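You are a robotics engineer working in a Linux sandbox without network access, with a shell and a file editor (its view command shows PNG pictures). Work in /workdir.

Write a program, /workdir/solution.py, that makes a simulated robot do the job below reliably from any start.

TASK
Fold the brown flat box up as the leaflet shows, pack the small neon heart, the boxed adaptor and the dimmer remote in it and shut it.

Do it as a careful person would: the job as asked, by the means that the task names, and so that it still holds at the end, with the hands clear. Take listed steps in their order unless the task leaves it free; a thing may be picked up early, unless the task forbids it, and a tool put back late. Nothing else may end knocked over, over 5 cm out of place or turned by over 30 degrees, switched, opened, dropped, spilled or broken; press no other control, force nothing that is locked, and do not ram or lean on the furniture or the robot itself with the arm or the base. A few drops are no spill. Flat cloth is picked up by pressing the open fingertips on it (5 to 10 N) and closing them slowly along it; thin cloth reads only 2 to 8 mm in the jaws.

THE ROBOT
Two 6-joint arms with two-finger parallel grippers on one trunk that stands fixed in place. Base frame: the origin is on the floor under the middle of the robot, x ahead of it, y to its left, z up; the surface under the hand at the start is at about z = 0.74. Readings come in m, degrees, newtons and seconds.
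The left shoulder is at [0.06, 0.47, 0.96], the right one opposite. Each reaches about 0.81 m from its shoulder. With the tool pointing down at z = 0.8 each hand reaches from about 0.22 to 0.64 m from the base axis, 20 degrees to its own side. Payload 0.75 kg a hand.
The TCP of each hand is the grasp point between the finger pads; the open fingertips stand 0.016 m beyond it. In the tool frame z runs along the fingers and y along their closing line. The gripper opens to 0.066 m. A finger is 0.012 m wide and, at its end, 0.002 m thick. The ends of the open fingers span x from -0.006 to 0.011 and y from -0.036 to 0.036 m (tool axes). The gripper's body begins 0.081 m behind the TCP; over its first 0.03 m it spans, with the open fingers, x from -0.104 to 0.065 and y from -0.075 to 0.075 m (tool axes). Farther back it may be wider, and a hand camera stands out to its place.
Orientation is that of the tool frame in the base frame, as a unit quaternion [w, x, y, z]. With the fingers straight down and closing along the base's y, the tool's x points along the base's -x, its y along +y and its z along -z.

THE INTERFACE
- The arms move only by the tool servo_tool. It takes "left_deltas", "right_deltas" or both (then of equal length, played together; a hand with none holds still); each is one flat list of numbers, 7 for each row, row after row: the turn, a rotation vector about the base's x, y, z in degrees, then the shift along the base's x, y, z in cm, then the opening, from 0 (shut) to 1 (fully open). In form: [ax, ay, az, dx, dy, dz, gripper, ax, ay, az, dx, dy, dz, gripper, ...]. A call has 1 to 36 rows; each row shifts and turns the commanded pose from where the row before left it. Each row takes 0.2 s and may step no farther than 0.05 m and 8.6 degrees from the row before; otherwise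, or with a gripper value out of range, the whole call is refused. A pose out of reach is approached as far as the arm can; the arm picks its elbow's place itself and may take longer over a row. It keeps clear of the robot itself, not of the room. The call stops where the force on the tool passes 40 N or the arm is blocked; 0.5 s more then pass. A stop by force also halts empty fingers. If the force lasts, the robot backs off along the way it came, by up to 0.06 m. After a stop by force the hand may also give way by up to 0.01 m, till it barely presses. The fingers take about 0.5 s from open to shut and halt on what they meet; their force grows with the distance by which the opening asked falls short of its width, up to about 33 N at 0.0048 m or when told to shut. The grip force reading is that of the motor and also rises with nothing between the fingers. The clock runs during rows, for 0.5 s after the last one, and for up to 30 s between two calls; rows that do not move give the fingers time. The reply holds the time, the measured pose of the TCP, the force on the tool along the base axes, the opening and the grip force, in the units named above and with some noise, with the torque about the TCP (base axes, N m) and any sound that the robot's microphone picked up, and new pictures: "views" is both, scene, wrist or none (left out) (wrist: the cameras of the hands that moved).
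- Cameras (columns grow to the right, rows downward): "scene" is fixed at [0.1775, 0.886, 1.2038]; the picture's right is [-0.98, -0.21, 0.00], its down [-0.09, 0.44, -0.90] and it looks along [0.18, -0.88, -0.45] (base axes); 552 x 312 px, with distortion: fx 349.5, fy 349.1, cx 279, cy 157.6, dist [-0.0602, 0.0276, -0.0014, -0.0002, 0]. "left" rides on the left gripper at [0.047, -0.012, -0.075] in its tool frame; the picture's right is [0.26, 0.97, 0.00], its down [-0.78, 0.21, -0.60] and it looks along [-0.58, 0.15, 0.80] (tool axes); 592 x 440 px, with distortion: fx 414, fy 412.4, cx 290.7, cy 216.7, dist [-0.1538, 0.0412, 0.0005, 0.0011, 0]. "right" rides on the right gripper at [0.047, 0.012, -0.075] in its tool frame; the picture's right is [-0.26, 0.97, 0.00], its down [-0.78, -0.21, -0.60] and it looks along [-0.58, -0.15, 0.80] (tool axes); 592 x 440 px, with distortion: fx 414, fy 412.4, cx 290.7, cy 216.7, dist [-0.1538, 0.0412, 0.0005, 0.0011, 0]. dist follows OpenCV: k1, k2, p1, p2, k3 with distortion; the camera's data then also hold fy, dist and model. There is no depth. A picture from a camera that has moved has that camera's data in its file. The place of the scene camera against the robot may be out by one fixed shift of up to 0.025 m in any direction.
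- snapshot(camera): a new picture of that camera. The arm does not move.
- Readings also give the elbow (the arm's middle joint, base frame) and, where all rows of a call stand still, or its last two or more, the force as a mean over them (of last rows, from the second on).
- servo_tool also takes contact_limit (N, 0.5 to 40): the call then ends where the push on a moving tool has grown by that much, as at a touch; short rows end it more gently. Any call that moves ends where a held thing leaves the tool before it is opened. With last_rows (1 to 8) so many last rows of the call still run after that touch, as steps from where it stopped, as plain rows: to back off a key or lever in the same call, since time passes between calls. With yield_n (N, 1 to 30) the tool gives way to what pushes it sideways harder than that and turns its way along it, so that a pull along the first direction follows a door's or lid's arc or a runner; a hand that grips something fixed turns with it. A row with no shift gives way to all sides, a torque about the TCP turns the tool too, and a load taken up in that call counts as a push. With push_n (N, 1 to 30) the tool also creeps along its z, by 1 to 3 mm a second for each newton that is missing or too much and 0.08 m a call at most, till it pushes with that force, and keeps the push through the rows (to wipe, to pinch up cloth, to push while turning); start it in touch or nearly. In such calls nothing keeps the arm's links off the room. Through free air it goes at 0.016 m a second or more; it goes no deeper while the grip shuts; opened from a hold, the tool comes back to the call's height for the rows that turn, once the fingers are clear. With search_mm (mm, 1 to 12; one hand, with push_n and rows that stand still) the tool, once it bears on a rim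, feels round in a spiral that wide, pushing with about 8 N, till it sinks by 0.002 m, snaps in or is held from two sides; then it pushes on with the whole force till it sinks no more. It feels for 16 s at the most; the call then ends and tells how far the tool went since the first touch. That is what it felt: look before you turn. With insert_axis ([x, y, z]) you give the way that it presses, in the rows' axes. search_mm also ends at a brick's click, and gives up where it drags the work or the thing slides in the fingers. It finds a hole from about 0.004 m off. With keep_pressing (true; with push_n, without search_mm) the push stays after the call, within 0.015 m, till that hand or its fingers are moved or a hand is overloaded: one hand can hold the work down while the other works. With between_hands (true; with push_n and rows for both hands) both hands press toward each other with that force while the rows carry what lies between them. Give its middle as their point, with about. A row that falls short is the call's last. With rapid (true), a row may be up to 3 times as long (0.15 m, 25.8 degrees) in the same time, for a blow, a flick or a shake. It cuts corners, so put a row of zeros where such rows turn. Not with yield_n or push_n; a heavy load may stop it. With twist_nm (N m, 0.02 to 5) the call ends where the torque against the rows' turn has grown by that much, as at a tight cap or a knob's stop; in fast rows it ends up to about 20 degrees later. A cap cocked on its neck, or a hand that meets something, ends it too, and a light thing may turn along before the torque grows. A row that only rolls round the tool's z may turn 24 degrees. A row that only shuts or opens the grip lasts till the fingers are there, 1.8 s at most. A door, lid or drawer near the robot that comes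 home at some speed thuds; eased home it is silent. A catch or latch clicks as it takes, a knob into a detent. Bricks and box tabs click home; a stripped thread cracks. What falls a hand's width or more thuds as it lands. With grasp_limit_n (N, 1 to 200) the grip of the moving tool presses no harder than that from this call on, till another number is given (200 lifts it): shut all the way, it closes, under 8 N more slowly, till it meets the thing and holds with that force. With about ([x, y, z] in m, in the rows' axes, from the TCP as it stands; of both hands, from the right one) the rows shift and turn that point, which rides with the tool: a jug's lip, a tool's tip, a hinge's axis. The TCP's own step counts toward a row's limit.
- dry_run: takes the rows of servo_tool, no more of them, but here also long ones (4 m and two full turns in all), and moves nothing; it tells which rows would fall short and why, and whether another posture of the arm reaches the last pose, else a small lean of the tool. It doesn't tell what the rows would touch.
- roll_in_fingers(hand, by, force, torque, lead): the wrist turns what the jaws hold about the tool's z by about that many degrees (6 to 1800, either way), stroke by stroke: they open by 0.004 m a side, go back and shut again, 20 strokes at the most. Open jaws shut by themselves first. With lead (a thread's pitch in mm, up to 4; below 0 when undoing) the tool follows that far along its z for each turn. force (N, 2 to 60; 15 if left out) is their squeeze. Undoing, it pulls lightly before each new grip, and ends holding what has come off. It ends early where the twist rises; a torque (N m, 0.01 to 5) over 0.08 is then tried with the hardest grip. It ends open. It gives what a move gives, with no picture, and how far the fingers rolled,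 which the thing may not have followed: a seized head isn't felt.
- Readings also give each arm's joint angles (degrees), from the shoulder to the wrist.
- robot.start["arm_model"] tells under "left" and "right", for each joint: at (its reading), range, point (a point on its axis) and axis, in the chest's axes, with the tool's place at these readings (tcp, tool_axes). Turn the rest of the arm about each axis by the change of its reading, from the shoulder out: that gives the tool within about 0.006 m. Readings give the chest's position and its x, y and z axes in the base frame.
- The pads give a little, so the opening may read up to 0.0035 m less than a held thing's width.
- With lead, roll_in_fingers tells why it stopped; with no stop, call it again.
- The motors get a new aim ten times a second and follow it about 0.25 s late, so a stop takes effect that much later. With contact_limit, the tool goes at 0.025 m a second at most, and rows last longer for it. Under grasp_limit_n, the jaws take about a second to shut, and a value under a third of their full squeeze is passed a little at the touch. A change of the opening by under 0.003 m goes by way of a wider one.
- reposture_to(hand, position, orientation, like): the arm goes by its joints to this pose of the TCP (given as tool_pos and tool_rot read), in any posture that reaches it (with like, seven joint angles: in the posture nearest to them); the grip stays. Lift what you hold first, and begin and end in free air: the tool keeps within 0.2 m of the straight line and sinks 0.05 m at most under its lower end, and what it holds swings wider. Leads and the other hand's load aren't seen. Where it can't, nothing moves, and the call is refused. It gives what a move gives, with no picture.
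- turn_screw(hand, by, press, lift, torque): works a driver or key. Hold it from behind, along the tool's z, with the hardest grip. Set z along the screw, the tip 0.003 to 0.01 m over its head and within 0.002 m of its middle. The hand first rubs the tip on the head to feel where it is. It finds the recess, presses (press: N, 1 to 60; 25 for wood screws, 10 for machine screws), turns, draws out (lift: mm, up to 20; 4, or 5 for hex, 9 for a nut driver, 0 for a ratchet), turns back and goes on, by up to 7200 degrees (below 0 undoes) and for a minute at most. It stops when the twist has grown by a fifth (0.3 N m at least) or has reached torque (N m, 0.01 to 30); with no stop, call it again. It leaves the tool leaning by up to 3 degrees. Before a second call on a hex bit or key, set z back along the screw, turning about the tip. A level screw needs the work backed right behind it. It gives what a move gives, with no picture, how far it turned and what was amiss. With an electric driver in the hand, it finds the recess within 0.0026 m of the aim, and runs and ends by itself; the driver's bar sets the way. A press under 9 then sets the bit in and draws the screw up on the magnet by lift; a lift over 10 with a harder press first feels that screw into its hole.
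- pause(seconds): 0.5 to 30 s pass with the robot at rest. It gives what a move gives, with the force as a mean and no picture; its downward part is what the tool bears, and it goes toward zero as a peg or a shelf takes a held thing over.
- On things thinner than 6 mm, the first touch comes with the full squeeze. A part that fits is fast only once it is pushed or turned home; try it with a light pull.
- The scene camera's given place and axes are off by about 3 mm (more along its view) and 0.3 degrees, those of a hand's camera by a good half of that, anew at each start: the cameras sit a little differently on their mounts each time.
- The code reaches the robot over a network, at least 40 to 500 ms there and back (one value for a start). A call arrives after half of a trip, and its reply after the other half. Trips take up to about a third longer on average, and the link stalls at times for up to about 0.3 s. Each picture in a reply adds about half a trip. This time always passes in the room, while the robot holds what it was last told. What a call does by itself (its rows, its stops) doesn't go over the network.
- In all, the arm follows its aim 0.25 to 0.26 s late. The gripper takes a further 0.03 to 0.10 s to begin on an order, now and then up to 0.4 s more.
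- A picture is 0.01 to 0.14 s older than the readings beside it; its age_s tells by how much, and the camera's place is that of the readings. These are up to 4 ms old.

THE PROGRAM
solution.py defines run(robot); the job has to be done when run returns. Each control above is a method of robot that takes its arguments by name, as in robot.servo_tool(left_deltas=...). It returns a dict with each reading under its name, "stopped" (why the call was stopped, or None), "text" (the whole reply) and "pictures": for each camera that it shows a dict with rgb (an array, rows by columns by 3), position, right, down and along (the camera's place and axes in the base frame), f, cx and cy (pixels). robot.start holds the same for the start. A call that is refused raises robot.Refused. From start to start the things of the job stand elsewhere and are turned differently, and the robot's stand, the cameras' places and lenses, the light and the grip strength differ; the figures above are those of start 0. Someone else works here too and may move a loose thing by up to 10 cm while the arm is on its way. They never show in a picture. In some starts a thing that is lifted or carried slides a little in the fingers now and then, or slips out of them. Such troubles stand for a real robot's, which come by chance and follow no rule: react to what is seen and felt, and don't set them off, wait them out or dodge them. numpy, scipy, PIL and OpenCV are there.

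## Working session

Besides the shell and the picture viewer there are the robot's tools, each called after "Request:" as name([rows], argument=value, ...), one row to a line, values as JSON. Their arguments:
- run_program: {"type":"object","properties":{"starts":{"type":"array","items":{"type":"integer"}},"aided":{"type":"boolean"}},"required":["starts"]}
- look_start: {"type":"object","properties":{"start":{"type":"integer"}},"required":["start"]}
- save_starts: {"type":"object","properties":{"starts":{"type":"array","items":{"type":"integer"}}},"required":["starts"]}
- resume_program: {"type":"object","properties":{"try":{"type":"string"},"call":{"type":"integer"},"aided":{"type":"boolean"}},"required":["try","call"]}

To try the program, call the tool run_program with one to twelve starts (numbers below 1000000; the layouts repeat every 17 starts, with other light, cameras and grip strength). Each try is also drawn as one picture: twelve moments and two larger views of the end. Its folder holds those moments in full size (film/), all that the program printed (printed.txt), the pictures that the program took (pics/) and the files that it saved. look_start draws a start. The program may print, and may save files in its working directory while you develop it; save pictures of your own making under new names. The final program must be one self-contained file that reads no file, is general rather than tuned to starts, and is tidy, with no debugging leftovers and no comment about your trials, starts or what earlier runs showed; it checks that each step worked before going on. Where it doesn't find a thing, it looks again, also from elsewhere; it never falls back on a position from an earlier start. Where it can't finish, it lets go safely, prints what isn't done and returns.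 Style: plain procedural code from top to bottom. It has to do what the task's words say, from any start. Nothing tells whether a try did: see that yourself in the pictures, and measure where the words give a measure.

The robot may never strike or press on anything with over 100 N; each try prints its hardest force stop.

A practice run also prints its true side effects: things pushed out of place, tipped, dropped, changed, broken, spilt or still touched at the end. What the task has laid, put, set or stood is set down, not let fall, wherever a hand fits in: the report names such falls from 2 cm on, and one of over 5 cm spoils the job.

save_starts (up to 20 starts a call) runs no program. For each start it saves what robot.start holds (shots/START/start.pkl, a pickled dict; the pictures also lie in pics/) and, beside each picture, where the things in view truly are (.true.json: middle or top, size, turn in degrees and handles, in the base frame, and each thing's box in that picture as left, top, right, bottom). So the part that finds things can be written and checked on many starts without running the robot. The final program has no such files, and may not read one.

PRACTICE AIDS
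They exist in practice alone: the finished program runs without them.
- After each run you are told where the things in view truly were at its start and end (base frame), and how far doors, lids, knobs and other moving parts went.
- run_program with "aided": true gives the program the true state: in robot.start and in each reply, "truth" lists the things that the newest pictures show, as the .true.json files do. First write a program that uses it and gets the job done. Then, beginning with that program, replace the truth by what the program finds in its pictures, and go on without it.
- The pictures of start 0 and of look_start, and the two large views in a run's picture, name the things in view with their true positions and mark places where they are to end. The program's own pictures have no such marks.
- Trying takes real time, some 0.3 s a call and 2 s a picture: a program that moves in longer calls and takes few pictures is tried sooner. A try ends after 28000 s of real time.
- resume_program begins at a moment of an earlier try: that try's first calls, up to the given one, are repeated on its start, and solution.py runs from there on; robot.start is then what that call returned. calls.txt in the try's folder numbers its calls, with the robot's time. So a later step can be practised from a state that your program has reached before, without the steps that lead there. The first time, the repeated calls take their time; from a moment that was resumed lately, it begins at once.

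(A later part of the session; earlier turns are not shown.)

```bash
cd /workdir; cat src/10_head.py src/20_model.py src/30_arms.py
```

```text
"""Fold a flat mailer box, pack three things in it and shut it."""
import re

import cv2
import numpy as np
from scipy.ndimage import map_coordinates
from scipy.spatial.transform import Rotation

MM = 0.001
HANDS = ('left', 'right')
UP = np.array([0., 0., 1.])
DOWN = -UP
W = {}  # all that the program knows: readings, arm states and the estimate of the box


class Trouble(Exception):
    """A step that cannot be done."""


def unit(v):
    v = np.asarray(v, float)
    return v / np.linalg.norm(v)


def turn(axis, degrees):
    return spin(unit(axis) * np.radians(degrees))


def spin(vector):
    return cv2.Rodrigues(np.asarray(vector, float))[0]


def unspin(matrix):
    return Rotation.from_matrix(matrix).as_rotvec()


def sin(degrees):
    return np.sin(np.radians(degrees))


def cos(degrees):
    return np.cos(np.radians(degrees))


# ---------------------------------------------------------------- the box
# Box frame: origin on the table under the middle of the floor panel, v towards the lid, u across.
# Each panel: parent, a point on its crease, the crease's axis and the flat outline (mm).

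CARD = 3.0


def mirrored(half):
    return half + [(-u, v) for u, v in reversed(half)]


def make_panels():
    panels = {
        'floor': (None, (0, 0), (1, 0), mirrored([(96.5, -81.7), (96.5, 81.7)])),
        'front': ('floor', (0, -81.7), (-1, 0), mirrored([(96.5, -134.7), (96.5, -81.7)])),
        'top': ('front', (0, -134.7), (-1, 0), mirrored([(93.3, -141.6), (93.6, -134.7)])),
        'inner': ('top', (0, -141.6), (-1, 0), mirrored([(91, -192.8), (93.3, -141.6)])),
        'back': ('floor', (0, 81.7), (1, 0), mirrored([(96.5, 81.7), (96.5, 134.7)])),
        'lid': ('back', (0, 134.7), (1, 0), mirrored([(92.2, 134.7), (92.2, 287.5)])),
        'flap': ('lid', (0, 287.5), (1, 0), mirrored([(87.5, 287.5), (75.6, 333)]))}
    ear = [(99, 78.3), (147.8, 78.3), (147.8, 118.5), (137.8, 138.4), (99, 138.4)]
    wing = [(92.2, 140), (97.9, 141.1), (113, 151.5), (126.3, 169.8), (137.1, 190.8), (137.1, 264), (92.2, 281.8)]
    tab = [(35.5, -192.8), (36.5, -195.8), (69, -195.8), (70, -192.8)]
    side = [(96.5, -78.3), (149.7, -78.3), (149.7, 78.3), (96.5, 78.3)]
    for s, tag in ((1, '+'), (-1, '-')):
        panels['side' + tag] = ('floor', (96.5 * s, 0), (0, -s), [(u * s, v) for u, v in side][::s])
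        panels['front ear' + tag] = ('side' + tag, (0, -78.3), (-1, 0), [(u * s, -v) for u, v in ear][::-s])
        panels['back ear' + tag] = ('side' + tag, (0, 78.3), (1, 0), [(u * s, v) for u, v in ear][::s])
        panels['wing' + tag] = ('lid', (92.2 * s, 0), (0, -s), [(u * s, v) for u, v in wing][::s])
        panels['tab' + tag] = ('inner', (0, -192.8), (-1, 0), [(u * s, v) for u, v in tab][::s])
    return panels


PANELS = make_panels()
CREASES = list(PANELS)[1:]
CORNERS = {name: np.array([(u, v, CARD / 2) for u, v in panel[3]]) * MM for name, panel in PANELS.items()}


def faces(corners):
    """The outward normals of a panel's faces, and their distances from the origin."""
    normals = np.array([unit(np.cross(b - a, UP)) for a, b in zip(corners, np.roll(corners, -1, 0))])
    return np.vstack([normals, UP, -UP]), np.r_[np.sum(normals * corners, 1), CARD * MM, 0]


def rim(corners):
    """Points along the edges of both faces of a panel, and the edges' directions there."""
    points, ways = [], []
    for a, b in zip(corners, np.roll(corners, -1, 0)):
        count = int(np.linalg.norm(b - a) / (4 * MM))
        for t in (np.arange(count) + 0.5) / count:
            points += [a + (b - a) * t + UP * CARD / 2 * MM * side for side in (-1, 1)]
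            ways += [unit(b - a)] * 2
    return np.array(points), np.array(ways)


FACES = {name: faces(corners) for name, corners in CORNERS.items()}
RIMS = {name: rim(corners) for name, corners in CORNERS.items()}

# Layout of the estimate: box x, y, yaw, table height; for each hand its joints' zero errors
# and its camera's mounting error; the creases' angles; the play of the arm in one picture.
BOX, POSE = slice(0, 4), slice(0, 3)
ZEROS = {'left': slice(4, 10), 'right': slice(16, 22)}
MOUNT = {'left': slice(10, 16), 'right': slice(22, 28)}
ANGLE = {name: 28 + i for i, name in enumerate(CREASES)}
PLAY = slice(28 + len(CREASES), 34 + len(CREASES))
SIZE = PLAY.stop


def box_frame():
    return W['x'][[0, 1, 3]], spin(W['x'][2] * UP)


def angle(name):
    return np.degrees(W['x'][ANGLE[name]])


def sided(name, s):
    """The name of the panel of that kind on the side s (1 or -1) of the box."""
    return name + ('+' if s > 0 else '-')


def at(u, v, w):
    """The place in the room of a point given in mm in the box frame."""
    origin, axes = box_frame()
    return origin + axes @ np.array([u, v, w]) * MM


def in_box(place):
    origin, axes = box_frame()
    return (place - origin) @ axes / MM


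def along(u, v, w):
    """The direction in the room of a direction in the box frame."""
    return box_frame()[1] @ unit([u, v, w])


def panel_frames(x):
    """For each panel the rigid motion (matrix, shift) from flat coordinates (m) to the room.
    x is one estimate or a stack of them."""
    frames = {'floor': (Rotation.from_rotvec(x[..., 2:3] * UP).as_matrix(), x[..., [0, 1, 3]])}
    for name in CREASES:
        parent, point, axis, _ = PANELS[name]
        pivot = np.array([*point, CARD / 2]) * MM
        fold = Rotation.from_rotvec(x[..., ANGLE[name], None] * np.array([*axis, 0])).as_matrix()
        matrix, shift = frames[parent]
        frames[name] = (matrix @ fold, shift + (matrix @ (pivot - fold @ pivot)[..., None])[..., 0])
    return frames


def folded(angles):
    """The panels' frames if some creases stood at other angles (degrees)."""
    x = W['x'].copy()
    for name, degrees in angles.items():
        x[ANGLE[name]] = np.radians(degrees)
    return panel_frames(x)


def on(frames, name, u, v, w):
    """The place in the room of a point of a panel, given in mm as it lies in the flat blank."""
    matrix, shift = frames[name]
    return matrix @ np.array([u, v, w]) * MM + shift

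# ---------------------------------------------------------------- the arms

JOINTS = [0, 1, 3, 4, 5, 6]
OPENING = 0.066
TIP = np.array([0.005, 0., 0.0175])  # middle between the fingers' ends, in the tool frame
LEAST = np.radians([-180, -180, 22, -180, -180, -180])  # the elbow is kept from stretching fully
SAG = np.radians([0., -0.3, 1.0, 0., -0.45, 0.])  # how far the joints rest from their aim
STICK = np.radians([0.22, 0.8, 0.55, 0.1, 0.25, 0.35])  # how far they trail it through friction
STIFFNESS = np.degrees([1.5, 2.9, 2.3, 0.8, 2.2, 0.25])  # N m per radian


def read_pose(hand):
    reading = W['reading']
    w, x, y, z = reading[hand + '_tool_rot']
    return np.array(reading[hand + '_tool_pos']), Rotation.from_quat([x, y, z, w]).as_matrix()


def set_up_arms(start):
    chest, axes = np.array(start['chest position']), np.array(start['chest axes'])
    for hand in HANDS:
        model, camera, (tcp, tool) = start['arm_model'][hand], start['pictures'][hand], read_pose(hand)
        view = Rotation.from_matrix(np.column_stack([camera['right'], camera['down'], camera['along']])).as_matrix()
        joint_axes = np.array(model['axis'])[JOINTS] @ axes
        W[hand] = {
            'home': np.radians(model['at'])[JOINTS], 'range': np.radians(model['range'])[JOINTS],
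            'points': chest + np.array(model['point'])[JOINTS] @ axes,
            'axes': joint_axes / np.linalg.norm(joint_axes, axis=1)[:, None],
            'tcp': chest + np.array(model['tcp']) @ axes,
            'tool': Rotation.from_matrix((np.array(model['tool_axes']) @ axes).T).as_matrix(),
            'camera': ((camera['position'] - tcp) @ tool, tool.T @ view), 'white': table_colour(camera), 'grip': 1.0}
        forget_aim(hand)


def forward(hand, q):
    """The TCP's place, the tool's axes and the Jacobian at joint angles q."""
    arm = W[hand]
    matrix, shift, points, axes = np.eye(3), np.zeros(3), [], []
    for point, axis, angle in zip(arm['points'], arm['axes'], q - arm['home']):
        points.append(matrix @ point + shift)
        axes.append(matrix @ axis)
        step = spin(axes[-1] * angle)
        matrix, shift = step @ matrix, step @ (shift - points[-1]) + points[-1]
    tcp = matrix @ arm['tcp'] + shift
    return tcp, matrix @ arm['tool'], np.vstack([np.cross(axes, tcp - np.array(points)).T, np.array(axes).T])


def inverse(hand, tcp, axes, q):
    """Joint angles near q that reach a pose, and by how much (m) they miss it."""
    weight = np.array([1, 1, 1, 0.1, 0.1, 0.1])
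    low, high = W[hand]['range'].T
    low = np.maximum(low, LEAST)
    for _ in range(40):
        place, tool, jacobian = forward(hand, q)
        miss = np.r_[tcp - place, unspin(axes @ tool.T)] * weight
        if np.linalg.norm(miss) < 3e-5:
            break
        jacobian = jacobian * weight[:, None]
        step = np.linalg.solve(jacobian.T @ jacobian + 1e-5 * np.eye(6), jacobian.T @ miss)
        q = np.clip(q + step * min(1, 0.3 / np.abs(step).max()), low + 0.02, high - 0.02)
    return q, np.linalg.norm(miss)


def motor_angles(hand):
    """The joint readings, refined with the finer reading of the tool's pose."""
    q = np.radians(W['reading'][hand + '_joint angles'])[JOINTS]
    place, tool, jacobian = forward(hand, q)
    tcp, axes = read_pose(hand)
    weight = np.array([1, 1, 1, 0.1, 0.1, 0.1])
    jacobian = jacobian * weight[:, None]
    miss = np.r_[tcp - place, unspin(axes @ tool.T)] * weight
    return q + np.linalg.solve(jacobian.T @ jacobian + 3e-3 * np.eye(6), jacobian.T @ miss)


def tip_point(side):
    """A point on the line between the fingers' ends, so many mm from its middle, in the tool frame."""
    return TIP + [0, side * MM, 0]


def tip_pose(hand, side=0):
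    """Where the fingers' ends truly are, and the tool's true axes."""
    tcp, axes, _ = forward(hand, motor_angles(hand) + W['x'][ZEROS[hand]])
    return tcp + axes @ tip_point(side), axes


def width(hand):
    return W['reading'][hand + '_gripper_width'] / MM


def tool_axes(pointing, closing):
    """Tool axes with the fingers along 'pointing' and their closing line near 'closing'."""
    z = unit(pointing)
    x = unit(np.cross(closing, z))
    return np.column_stack([x, np.cross(z, x), z])


def stop(place, axes, gap=None, speed=150, press=None, side=0, swing=False):
    """One waypoint: the tips' place, the tool's axes, the opening (mm), the speed to it (mm/s), the force (N)
    with which the tips press there, which point between the tips is meant, and whether the arm may swing there
    by its joints instead of going straight."""
    return {'place': np.array(place), 'axes': axes, 'gap': gap, 'speed': speed, 'tip': tip_point(side),
            'press': np.zeros(3) if press is None else np.array(press), 'swing': swing}


def box_stop(u, v, w, pointing=DOWN, closing=(1, 0, 0), **options):
    """A waypoint given in the box frame."""
    return stop(at(u, v, w), tool_axes(along(*pointing), along(*closing)), **options)


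def posture(hand, point):
    """Joint angles that reach a waypoint with the forearm upright, or None."""
    tcp = point['place'] - point['axes'] @ point['tip']
    x, y, _ = tcp - 0.15 * point['axes'][:, 2] - W[hand]['points'][0]
    waist = np.degrees(np.arctan2(y, x)) * (-1 if hand == 'left' else 1)
    for roll in (0, 110, -110):
        q, miss = inverse(hand, tcp, point['axes'], np.radians([waist, 25, 95, 0, 60, roll]))
        if miss < 0.001:
            return q
    return None


def straight(hand, q, point, least):
    """The joint angles along a straight way to a waypoint."""
    tcp, axes, _ = forward(hand, q)
    place = tcp + axes @ point['tip']
    shift, twist = point['place'] - place, unspin(point['axes'] @ axes.T)
    pace = point['speed'] * MM * 0.2
    count = int(np.ceil(max(np.linalg.norm(shift) / pace, np.linalg.norm(twist) / min(0.11, pace * 12), least) - 0.02))
    path = []
    for t in np.arange(1, count + 1) / count:
        tool = spin(twist * t) @ axes
        q, miss = inverse(hand, place + shift * t - tool @ point['tip'], tool, q)
        if miss > 0.004:
            raise Trouble(f'the {hand} hand cannot reach {point["place"].round(3)}')
        path.append(q)
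    return path


def swinging(hand, q, point, least):
    """The joint angles along a swing of the joints to a waypoint."""
    goal = posture(hand, point)
    if goal is None:
        raise Trouble(f'the {hand} hand cannot reach {point["place"].round(3)}')
    rates = [forward(hand, q + (goal - q) * t)[2] @ (goal - q) for t in (0, 0.5, 1)]
    count = int(np.ceil(max(least, *(max(np.linalg.norm(r[:3]) / 0.04, np.linalg.norm(r[3:]) / 0.135) for r in rates))))
    return [q + (goal - q) * t for t in np.arange(1, count + 1) / count]


def plan(hand, stops):
    """Cut a path into rows: the motors' angles, the opening and the force for each."""
    arm = W[hand]
    zeros = W['x'][ZEROS[hand]]
    q, grip, press, rows = arm['goal'] + zeros, arm['grip'], arm['press'], []
    for point in stops:
        new_grip = grip if point['gap'] is None else min(1.0, point['gap'] * MM / OPENING)
        least = max(abs(new_grip - grip) / 0.5, np.linalg.norm(point['press'] - press) / 6, 0.5)
        path = (swinging if point['swing'] else straight)(hand, q, point, least)
        for t, q in zip(np.arange(1, len(path) + 1) / len(path), path):
            rows.append((q - zeros, grip + (new_grip - grip) * t, press + (point['press'] - press) * t, point['tip']))
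        grip, press = new_grip, point['press']
    return rows


def deltas(hand, rows):
    """Turn planned rows into servo_tool's rows, leading each joint by its sag and friction."""
    arm = W[hand]
    before, out = arm['goal'], []
    for q, grip, press, tip in rows:
        arm['lead'] = np.clip(arm['lead'] + 6 * (q - before), -STICK, STICK)
        _, axes, jacobian = forward(hand, q)
        torques = jacobian.T @ np.r_[press, np.cross(axes @ tip, press)]
        tcp, axes, _ = forward(hand, q + arm['lead'] - SAG + torques / STIFFNESS)
        shift, swing = tcp - arm['aim'][0], unspin(axes @ arm['aim'][1].T)
        part = min(1, 0.049 / max(np.linalg.norm(shift), 1e-9), np.radians(8.5) / max(np.linalg.norm(swing), 1e-9))
        arm['aim'] = (arm['aim'][0] + shift * part, spin(swing * part) @ arm['aim'][1])
        out += [*np.degrees(swing * part), *(shift * part * 100), grip]
        before = q
        arm.update(goal=q, grip=grip, press=press)
    return [float(value) for value in out]


def forget_aim(hand):
    """After a stop the robot goes on from where the arm stands."""
    W[hand].update(aim=read_pose(hand), goal=motor_angles(hand), lead=SAG.copy(), press=np.zeros(3))


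def listen(reading):
    W['reading'] = reading
    W['clicks'] += sum(line.count('click') for line in reading['text'].splitlines() if line.startswith('heard'))


def wait(seconds):
    listen(W['robot'].pause(seconds=seconds))


def work(hand, *stops, **options):
    """Follow a path on which the hand may touch things."""
    rows, first = plan(hand, stops), 0
    while first < len(rows):
        listen(W['robot'].servo_tool(**{hand + '_deltas': deltas(hand, rows[first:first + 36])}, **options))
        debug_call(hand)
        text = W['reading']['text']
        if not W['reading']['stopped'] and 'out of reach' not in text:
            first += 36
            continue
        forget_aim(hand)
        left_tool = re.search(r'stopped in row (\d+).*held thing left', text)
        if not left_tool:
            raise Trouble(f'the {hand} hand was stopped ({W["reading"]["stopped"] or "out of reach"})')
        first += max(1, int(left_tool[1]) - 1)


def go(hand, *stops, **options):
    """Follow a path that ends in free air, so that what the hand misses its goal by is an error of the aim."""
    work(hand, *stops, **options)
    arm, q = W[hand], motor_angles(hand)
    arm.update(aim=forward(hand, q + arm['lead'] - SAG)[:2], goal=q)


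def miss(hand, point):
    """How far (mm, along the room's axes) the tips are from a waypoint."""
    place, axes = tip_pose(hand)
    return (place + axes @ (point['tip'] - TIP) - point['place']) / MM


def settle(hand, point, within=1.5):
    """Go to a waypoint in free air and correct till the tips are within so many mm of it, sideways."""
    for _ in range(4):
        go(hand, point)
        if np.linalg.norm(miss(hand, point)[:2]) < within:
            break


def enter(hand, point, within=6):
    """Move the fingers in beside something, and make sure that they have not landed on it."""
    work(hand, point)
    if abs(miss(hand, point) @ point['axes'][:, 2]) > within:
        raise Trouble(f'the {hand} hand has landed on something')


def stay(hand):
    """Let the next path begin where the hand has got to."""
    W[hand]['goal'] = motor_angles(hand)


def touched(hand, side, way, point, spread):
    """Correct the estimate: a fingertip touches a plane of the box frame, given by its normal and a point."""
    q = motor_angles(hand)
    tcp, axes, jacobian = forward(hand, q + W['x'][ZEROS[hand]])
    lever = axes @ tip_point(side)
    slope = np.zeros(SIZE)
    slope[ZEROS[hand]] = np.r_[way, np.cross(lever, way)] @ jacobian
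    slope[BOX] = -way[0], -way[1], -np.cross(tcp + lever - box_frame()[0], way)[2], -way[2]
    gain = W['P'] @ slope / (slope @ W['P'] @ slope + (spread * MM) ** 2)
    W['x'] = W['x'] + gain * (way @ (point - tcp - lever))
    W['P'] = W['P'] - np.outer(gain, slope @ W['P'])
```

```bash
cd /workdir; cat src/40_see.py src/45_look.py
```

```text
# ---------------------------------------------------------------- seeing the box

# The open fingers in the left camera's picture, in focal lengths from its middle.
FINGERS = np.array([[(-0.75, -0.30), (-0.295, -0.33), (-0.295, -0.19), (-0.66, 0.56), (-0.75, 0.56)],
                    [(0.325, -0.165), (0.75, 0.085), (0.75, 0.56), (0.37, 0.56), (0.27, -0.09)]])
MAP_CORNER, MAP_CELL, MAP_SHAPE = np.array([0.05, -0.25]), 0.003, (300, 250)
DICE = np.random.default_rng(0)


def set_up_estimate():
    W['x'] = np.zeros(SIZE)
    W['x'][BOX] = 0.38, 0.17, 0, 0.74
    spread = np.full(SIZE, 1e-4)
    spread[3] = 0.001
    for hand in HANDS:
        spread[ZEROS[hand]] = np.radians([1.0, 0.6, 0.8, 2.2, 2.2, 2.2])
        spread[MOUNT[hand]] = [0.0015, 0.0015, 0.0025] + [0.003] * 3
    W['P'] = np.diag(spread ** 2)


def doubt(index, spread):
    """Widen the estimate's spread of some values, as after a thing was touched."""
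    index = np.arange(SIZE)[index]
    W['P'][index, index] += np.square(spread)


def table_colour(picture):
    """The colour that the pale table has in a camera."""
    rgb = picture['rgb'][::4, ::4].reshape(-1, 3).astype('f4') + 8
    pale = (rgb.min(1) > 110) & (rgb.max(1) < 1.35 * rgb.min(1))
    return np.median(rgb[pale], 0) if pale.sum() > 200 else np.full(3, 180, 'f4')


def take_picture(hand):
    """A hand camera's picture with the arm's state, its colours relative to the table's and its free part."""
    picture = dict(W['robot'].snapshot(camera=hand)['pictures'][hand], hand=hand, q=motor_angles(hand))
    debug_picture(picture)
    return develop(picture)


def develop(picture):
    hand = picture['hand']
    colour = (cv2.GaussianBlur(picture['rgb'].astype('f4'), (0, 0), 0.7) + 8) / W[hand]['white']
    free = np.ones(colour.shape[:2], 'u1')
    for finger in FINGERS * [1 if hand == 'left' else -1, 1]:
        cv2.fillConvexPoly(free, (finger * picture['f'] + [picture['cx'], picture['cy']]).astype('i4'), 0)
    picture.update(colour=colour, free=free, card=card_evidence(colour) * free)
    return picture


def card_evidence(colour):
    """For each pixel 1 if it shows brown card, -1 if something else, 0 if it is too dark or too red to tell."""
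    red, green, blue = np.moveaxis(colour, -1, 0)
    tint, light = np.log((red + green) / (2 * blue)), colour.mean(2)
    unclear = (light < 0.2) | ((light < 0.4) & (tint < 0.3)) | (np.log(red / green) > 0.13 + 0.4 * np.abs(tint))
    unclear = cv2.dilate(cv2.morphologyEx(unclear.astype('u1'), cv2.MORPH_OPEN, np.ones((7, 7))), np.ones((7, 7)))
    return np.clip((tint - 0.16) / 0.09, -1, 1) * (1 - unclear)


def camera_pose(picture, x):
    """The camera's place and axes, and their derivative (shift, turn) by the estimate."""
    hand = picture['hand']
    tcp, axes, jacobian = forward(hand, picture['q'] + x[ZEROS[hand]] + x[PLAY])
    mount = x[MOUNT[hand]]
    place = tcp + axes @ (W[hand]['camera'][0] + mount[:3])
    view = axes @ spin(mount[3:]) @ W[hand]['camera'][1]
    slope = np.zeros((6, SIZE))
    jacobian[:3] += np.cross(jacobian[3:].T, place - tcp).T
    slope[:, ZEROS[hand]] = slope[:, PLAY] = jacobian
    slope[:, MOUNT[hand]] = np.kron(np.eye(2), axes)
    return place, view, slope


def project(picture, place, view, points):
    """Pixels of points, and whether they lie in the picture."""
    local = (points - place) @ view
    depth = np.maximum(local[..., 2], 1e-3)
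    a, b = local[..., 0] / depth, local[..., 1] / depth
    k1, k2, p1, p2 = picture['dist'][:4]
    r2 = a * a + b * b
    bend = 1 + k1 * r2 + k2 * r2 * r2
    column = picture['f'] * (a * bend + 2 * p1 * a * b + p2 * (r2 + 2 * a * a)) + picture['cx']
    row = picture['fy'] * (b * bend + p1 * (r2 + 2 * b * b) + 2 * p2 * a * b) + picture['cy']
    rows, columns = picture['rgb'].shape[:2]
    seen = (local[..., 2] > 0.02) & (r2 < 1.5) & (column > 2) & (column < columns - 3) & (row > 2) & (row < rows - 3)
    return np.stack([column, row], -1), seen


def from_above(picture, image, corner, cell, shape, height=0.0):
    """An image of the picture laid on a level plane so high over the table: columns along x, rows along y."""
    place, view, _ = camera_pose(picture, W['x'])
    rows, columns = np.indices(shape)
    points = np.stack([corner[0] + columns * cell, corner[1] + rows * cell, np.full(shape, W['x'][3] + height)], -1)
    pixels, seen = project(picture, place, view, points)
    pixels[~seen] = -10
    return cv2.remap(image.astype('f4'), pixels.astype('f4'), None, cv2.INTER_LINEAR)


def cover(picture, evidence, guesses):
    """For each guess of the estimate, the sum of the evidence that the box's outline would cover."""
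    place = camera_pose(picture, W['x'])[0]
    shadows = []
    for name, (matrix, shift) in panel_frames(guesses).items():
        points = np.swapaxes(matrix @ CORNERS[name].T, 1, 2) + shift[:, None] - place
        scale = (place[2] - W['x'][3]) / np.maximum(-points[..., 2:], 0.01)
        shadows.append(np.round((place[:2] + points[..., :2] * scale - MAP_CORNER) / MAP_CELL * 4).astype('i4'))
    sums = []
    for polygons in zip(*shadows):
        mask = np.zeros(MAP_SHAPE, 'u1')
        for polygon in polygons:
            cv2.fillConvexPoly(mask, polygon, 1, shift=2)
        sums.append(cv2.mean(evidence, mask)[0] * cv2.countNonZero(mask))
    return np.array(sums)


def search_box(pictures, low, high):
    """The estimate between two bounds whose outline covers the most card and the least else."""
    maps = [from_above(picture, picture['card'], MAP_CORNER, MAP_CELL, MAP_SHAPE) for picture in pictures]
    guesses, best = DICE.uniform(low, high, (1500, SIZE)), np.zeros((0, SIZE))
    for width_left in 0.15 * 0.7 ** np.arange(8):
        guesses = np.vstack([best, guesses])
        scores = sum(cover(picture, evidence, guesses) for picture, evidence in zip(pictures, maps))
        best = guesses[np.argsort(-scores)[:15]]
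        blend = best[DICE.integers(15, size=(3, 200))]
        guesses = blend[0] + 0.5 * (blend[1] - blend[2]) + DICE.normal(size=(200, SIZE)) * width_left * (high - low) / 2
        guesses = np.clip(guesses, low, high)
    return best[0]


def hits_box(frames, place, points):
    """Whether the rays from a place through points meet any panel."""
    hit = np.zeros(len(points), bool)
    for name, (matrix, shift) in frames.items():
        normals, limits = FACES[name]
        room = limits - normals @ ((place - shift) @ matrix)
        rate = (points - place) @ matrix @ normals.T + 1e-12
        enter, leave = np.where(rate < 0, room / rate, 0).max(1), np.where(rate > 0, room / rate, 1e9).min(1)
        hit |= enter < leave
    return hit


def silhouette(x, place):
    """Points on the box's outline as seen from a place, the outward direction at each,
    and how each moves with the estimate."""
    frames = panel_frames(x)
    points, ways, slopes = [], [], []
    for name, (matrix, shift) in frames.items():
        rim = RIMS[name][0] @ matrix.T + shift
        slope = np.zeros((len(rim), 3, SIZE))
        slope[:, :, [0, 1, 3]] = np.eye(3)
        slope[:, :, 2] = np.cross(UP, rim - frames['floor'][1])
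        points.append(rim)
        ways.append(RIMS[name][1] @ matrix.T)
        slopes.append(slope)
        while name != 'floor':
            parent, point, axis, _ = PANELS[name]
            matrix, shift = frames[parent]
            pivot = matrix @ np.array([*point, CARD / 2]) * MM + shift
            slope[:, :, ANGLE[name]] = np.cross(matrix @ [*axis, 0], rim - pivot)
            name = parent
    points, slopes = np.vstack(points), np.vstack(slopes)
    aside = np.cross(np.vstack(ways), points - place)
    aside /= np.linalg.norm(aside, axis=1)[:, None] + 1e-12
    aside *= np.where(hits_box(frames, place, points + aside * 0.2 * MM), -1, 1)[:, None]
    for distance in (0.2, 2, 4):
        free = ~hits_box(frames, place, points + aside * distance * MM)
        points, aside, slopes = points[free], aside[free], slopes[free]
    return points, aside, slopes


def sample(image, pixels):
    return map_coordinates(image, [pixels[..., 1], pixels[..., 0]], order=1)


def outline_misses(picture, x, reach):
    """By how many pixels the card's edges in the picture lie off the expected outline (nan where there is none
    within reach), and how that outline moves with the estimate."""
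    place, view, camera_slope = camera_pose(picture, x)
    points, aside, slopes = silhouette(x, place)
    pixels, seen = project(picture, place, view, points)
    points, aside, slopes, pixels = points[seen], aside[seen], slopes[seen], pixels[seen]
    gradient = np.stack([project(picture, place, view, points + e * 1e-5)[0] - pixels for e in np.eye(3)], -1) / 1e-5
    tangent = np.einsum('nij,nj->ni', gradient, np.cross(points - place, aside))
    normal = np.c_[-tangent[:, 1], tangent[:, 0]] / (np.linalg.norm(tangent, axis=1)[:, None] + 1e-9)
    normal *= np.sign(np.einsum('ni,nij,nj->n', normal, gradient, aside))[:, None]
    steps = np.arange(-reach - 3, reach + 3.1)
    profile = sample(picture['card'], pixels[:, None] + normal[:, None] * steps[:, None])
    inside, outside = profile[:, 2:-3], profile[:, 3:-2]
    crossing = (inside > 0) & (outside <= 0) & (profile[:, :-5] > 0.3) & (profile[:, 5:] < -0.3)
    offsets = np.where(crossing, steps[2:-3] + inside / np.maximum(inside - outside, 1e-6), 1e3)
    misses = offsets[np.arange(len(offsets)), np.abs(offsets).argmin(1)]
    clear = np.all(profile[:, reach:reach + 7] != 0, 1)
    pull = np.einsum('ni,nij->nj', normal, gradient)
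    rows = np.einsum('ni,nij->nj', pull, slopes) - np.c_[pull, np.cross(points - place, pull)] @ camera_slope
    return np.where(misses < 1e3, misses, np.nan)[clear], rows[clear]


def fit_box(picture, x):
    """Correct the estimate by the box's outline in a picture, beginning at x. Tells whether they agree."""
    W['x'][PLAY] = 0
    W['P'][PLAY] = W['P'][:, PLAY] = 0
    doubt(PLAY, np.radians(0.07))
    prior, firmness = W['x'], np.linalg.inv(W['P'])
    for reach in (40, 30, 20, 12, 8, 5, 3, 3):
        misses, rows = outline_misses(picture, x, reach)
        found = np.isfinite(misses)
        rows, offsets, step, noise = rows[found], misses[found], np.zeros(SIZE), max(0.6, reach / 8)
        for k in range(6):
            weight = 1 / (1 + ((offsets - rows @ step) / (noise * (1 + 8 / (1 + k * k)))) ** 2) / (3 * noise) ** 2
            total = firmness + rows.T @ (rows * weight[:, None])
            step = np.linalg.solve(total, rows.T @ (weight * offsets) + firmness @ (prior - x))
        x = x + step
    share = np.sum(np.abs(offsets - rows @ step) < 2) / max(len(misses), 1)
    debug_fit(picture, len(misses), share, x)
    if share < 0.7 or len(misses) < 30:
        return False
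    W['x'], W['P'] = x, np.linalg.inv(total)
    return True


# ---------------------------------------------------------------- looking and getting about

PARKING = {'left': [0.33, 0.42, 0.98], 'right': [0.33, -0.25, 0.98]}


def spread(index):
    return np.sqrt(np.diag(W['P'])[index])


def expect(name, degrees, give_or_take):
    """Set what a crease's angle should be after it was worked on."""
    index = ANGLE[name]
    W['x'][index] = np.radians(degrees)
    W['P'][index] = W['P'][:, index] = 0
    doubt(index, np.radians(give_or_take))


def shaken(*names, by=4):
    """Allow for some creases having given way a little."""
    for name in names:
        doubt(ANGLE[name], np.radians(by))


def locate(picture):
    """Correct the estimate by a picture; if the box is not about where it should be, search more widely."""
    span = np.zeros(SIZE)
    span[list(ANGLE.values())] = 2.5 * spread(list(ANGLE.values()))
    span[POSE] = 2.5 * spread(POSE) + spread(ZEROS[picture['hand']]).max() * np.array([1, 1, 3])
    if fit_box(picture, search_box([picture], W['x'] - span, W['x'] + span)):
        return True
    before, span[POSE] = W['P'].copy(), (0.12, 0.12, 0.7)
    doubt(POSE, span[POSE] / 2)
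    if fit_box(picture, search_box([picture], W['x'] - span, W['x'] + span)):
        return True
    W['P'] = before
    return False


def well_known(names):
    """Whether the box's place and the named creases are known well enough, the arms' own errors aside."""
    index = [0, 1, 2, *ANGLE.values()]
    spreads = dict(zip(index, np.sqrt(np.diag(np.linalg.inv(np.linalg.inv(W['P'])[np.ix_(index, index)])))))
    limits = {0: 0.0015, 1: 0.002, 2: 0.012, **{ANGLE[name]: 0.05 for name in names}}
    return all(spreads[i] < limit for i, limit in limits.items())


def look(hand, views, *names):
    """Measure the box's place and the named creases anew, from as many of the views as it takes.
    A view is the tips' place in the box frame, and may add the tool's pointing and closing directions."""
    doubt(POSE, [0.012, 0.012, 0.06])
    for view in views + views:
        before, point = box_frame()[0], box_stop(*view, gap=66, swing=True)
        if posture(hand, point) is None:
            continue
        go(hand, point, grasp_limit_n=200)
        if locate(take_picture(hand)) and np.linalg.norm(box_frame()[0] - before) < 0.04:
            if well_known(names):
                debug_look(names)
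                return
    raise Trouble('the box cannot be made out')


def back_off(hand, distance=80):
    """Open the jaws a little and draw the fingers straight back."""
    stay(hand)
    place, axes = tip_pose(hand)
    gap = min(66, width(hand) + 14)
    work(hand, stop(place, axes, gap), grasp_limit_n=200)
    for part in (1, 0.6, 0.3):
        try:
            go(hand, stop(place - axes[:, 2] * distance * part * MM, axes, speed=80))
            return
        except Trouble:
            stay(hand)


def park(hand):
    """Take a hand up and away from the work."""
    if np.linalg.norm(tip_pose(hand)[0] - PARKING[hand]) > 0.03:
        if tip_pose(hand)[0][2] < at(0, 0, 100)[2]:
            back_off(hand, 100)
        go(hand, stop(PARKING[hand], tool_axes(DOWN, [0, 1, 0]), 66, swing=True), grasp_limit_n=200)


def attempt(step, *arguments, tries=3):
    """Do a step; where it goes wrong, let go, take both hands away and begin it again."""
    for tries_left in reversed(range(tries)):
        try:
            return step(*arguments)
        except Trouble as trouble:
            if not tries_left:
                raise
            print('Once more, because', trouble)
            clear_hands()


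def clear_hands():
    for hand in HANDS:
        back_off(hand)
        park(hand)


def press_on(hand, place, axes, force, gap):
    """Set the fingertips down on a place and press."""
    go(hand, stop(place + UP * 0.1, axes, gap, swing=True))
    settle(hand, stop(place + UP * 0.018, axes, speed=120), 2)
    work(hand, stop(place - UP * 0.003, axes, speed=25))
    stay(hand)
    place = tip_pose(hand)[0]
    work(hand, stop(place, axes, press=DOWN * force))
    return place


def lift_off(hand):
    stay(hand)
    place, axes = tip_pose(hand)
    go(hand, stop(place + UP * 0.015, axes, speed=50), stop(place + UP * 0.09, axes))


def find_blank():
    """Find the flat blank from high above, looking from more places if need be."""
    park('right')
    low, high = W['x'].copy(), W['x'].copy()
    low[POSE], high[POSE] = (0.2, -0.02, -1.1), (0.62, 0.36, 1.1)
    doubt(POSE, [0.2, 0.2, 1])
    for x, near, far in ((0.38, 0.2, 0.4), (0.46, 0.27, 0.45), (0.3, 0.1, 0.33)):
        pictures = []
        for y in (near, far):
            go('left', stop([x, y, 1.0], tool_axes(DOWN, [1, 0, 0]), 66, swing=True))
            pictures.append(take_picture('left'))
        guess = search_box(pictures, low, high)
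        if fit_box(pictures[0], guess) and locate(pictures[1]):
            return
    raise Trouble('the flat box cannot be found')


def calibrate(hand, views):
    """Learn the errors of an arm's readings by seeing the box from several sides.
    A view is the tips' place from the box's middle (mm) and the tool's directions, all along the room's axes."""
    doubt(POSE, [0.002, 0.002, 0.004])
    good = 0
    for *place, pointing, closing in views:
        go(hand, stop(box_frame()[0] + np.array(place) * MM, tool_axes(pointing, closing), 66, swing=True))
        good += locate(take_picture(hand))
    debug_look(())
    if good < len(views) - 2:
        raise Trouble(f'the {hand} camera does not make out the box')


def drag_blank():
    """Slide the flat blank to where the left hand reaches its far side."""
    for _ in range(4):
        farthest = max((CORNERS[name] @ matrix[0] + shift[0]).max() for name, (matrix, shift) in panel_frames(W['x']).items())
        x, y = W['x'][:2]
        shift = np.array([min(np.clip(x, 0.33, 0.36) - x, max(0, 0.53 - farthest)), max(0, 0.22 - y), 0])
        if np.linalg.norm(shift) < 0.025:
            return
        axes = tool_axes(DOWN, [0, 1, 0])
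        place = press_on('left', at(np.clip((0.36 - x) / MM, -30, 30), 60, CARD), axes, 14, 30)
        work('left', stop(place + shift, axes, speed=60, press=DOWN * 16 + 6 * unit(shift)))
        W['x'][:2] += (tip_pose('left')[0] - place)[:2]
        lift_off('left')
        doubt(POSE, [0.015, 0.015, 0.1])
        go('left', stop(at(0, 0, 0) + [0.01, 0.03, 0.22], tool_axes(DOWN, [1, 0, 0]), 66, swing=True))
        if not locate(take_picture('left')):
            find_blank()
    raise Trouble('the flat box does not slide')
```

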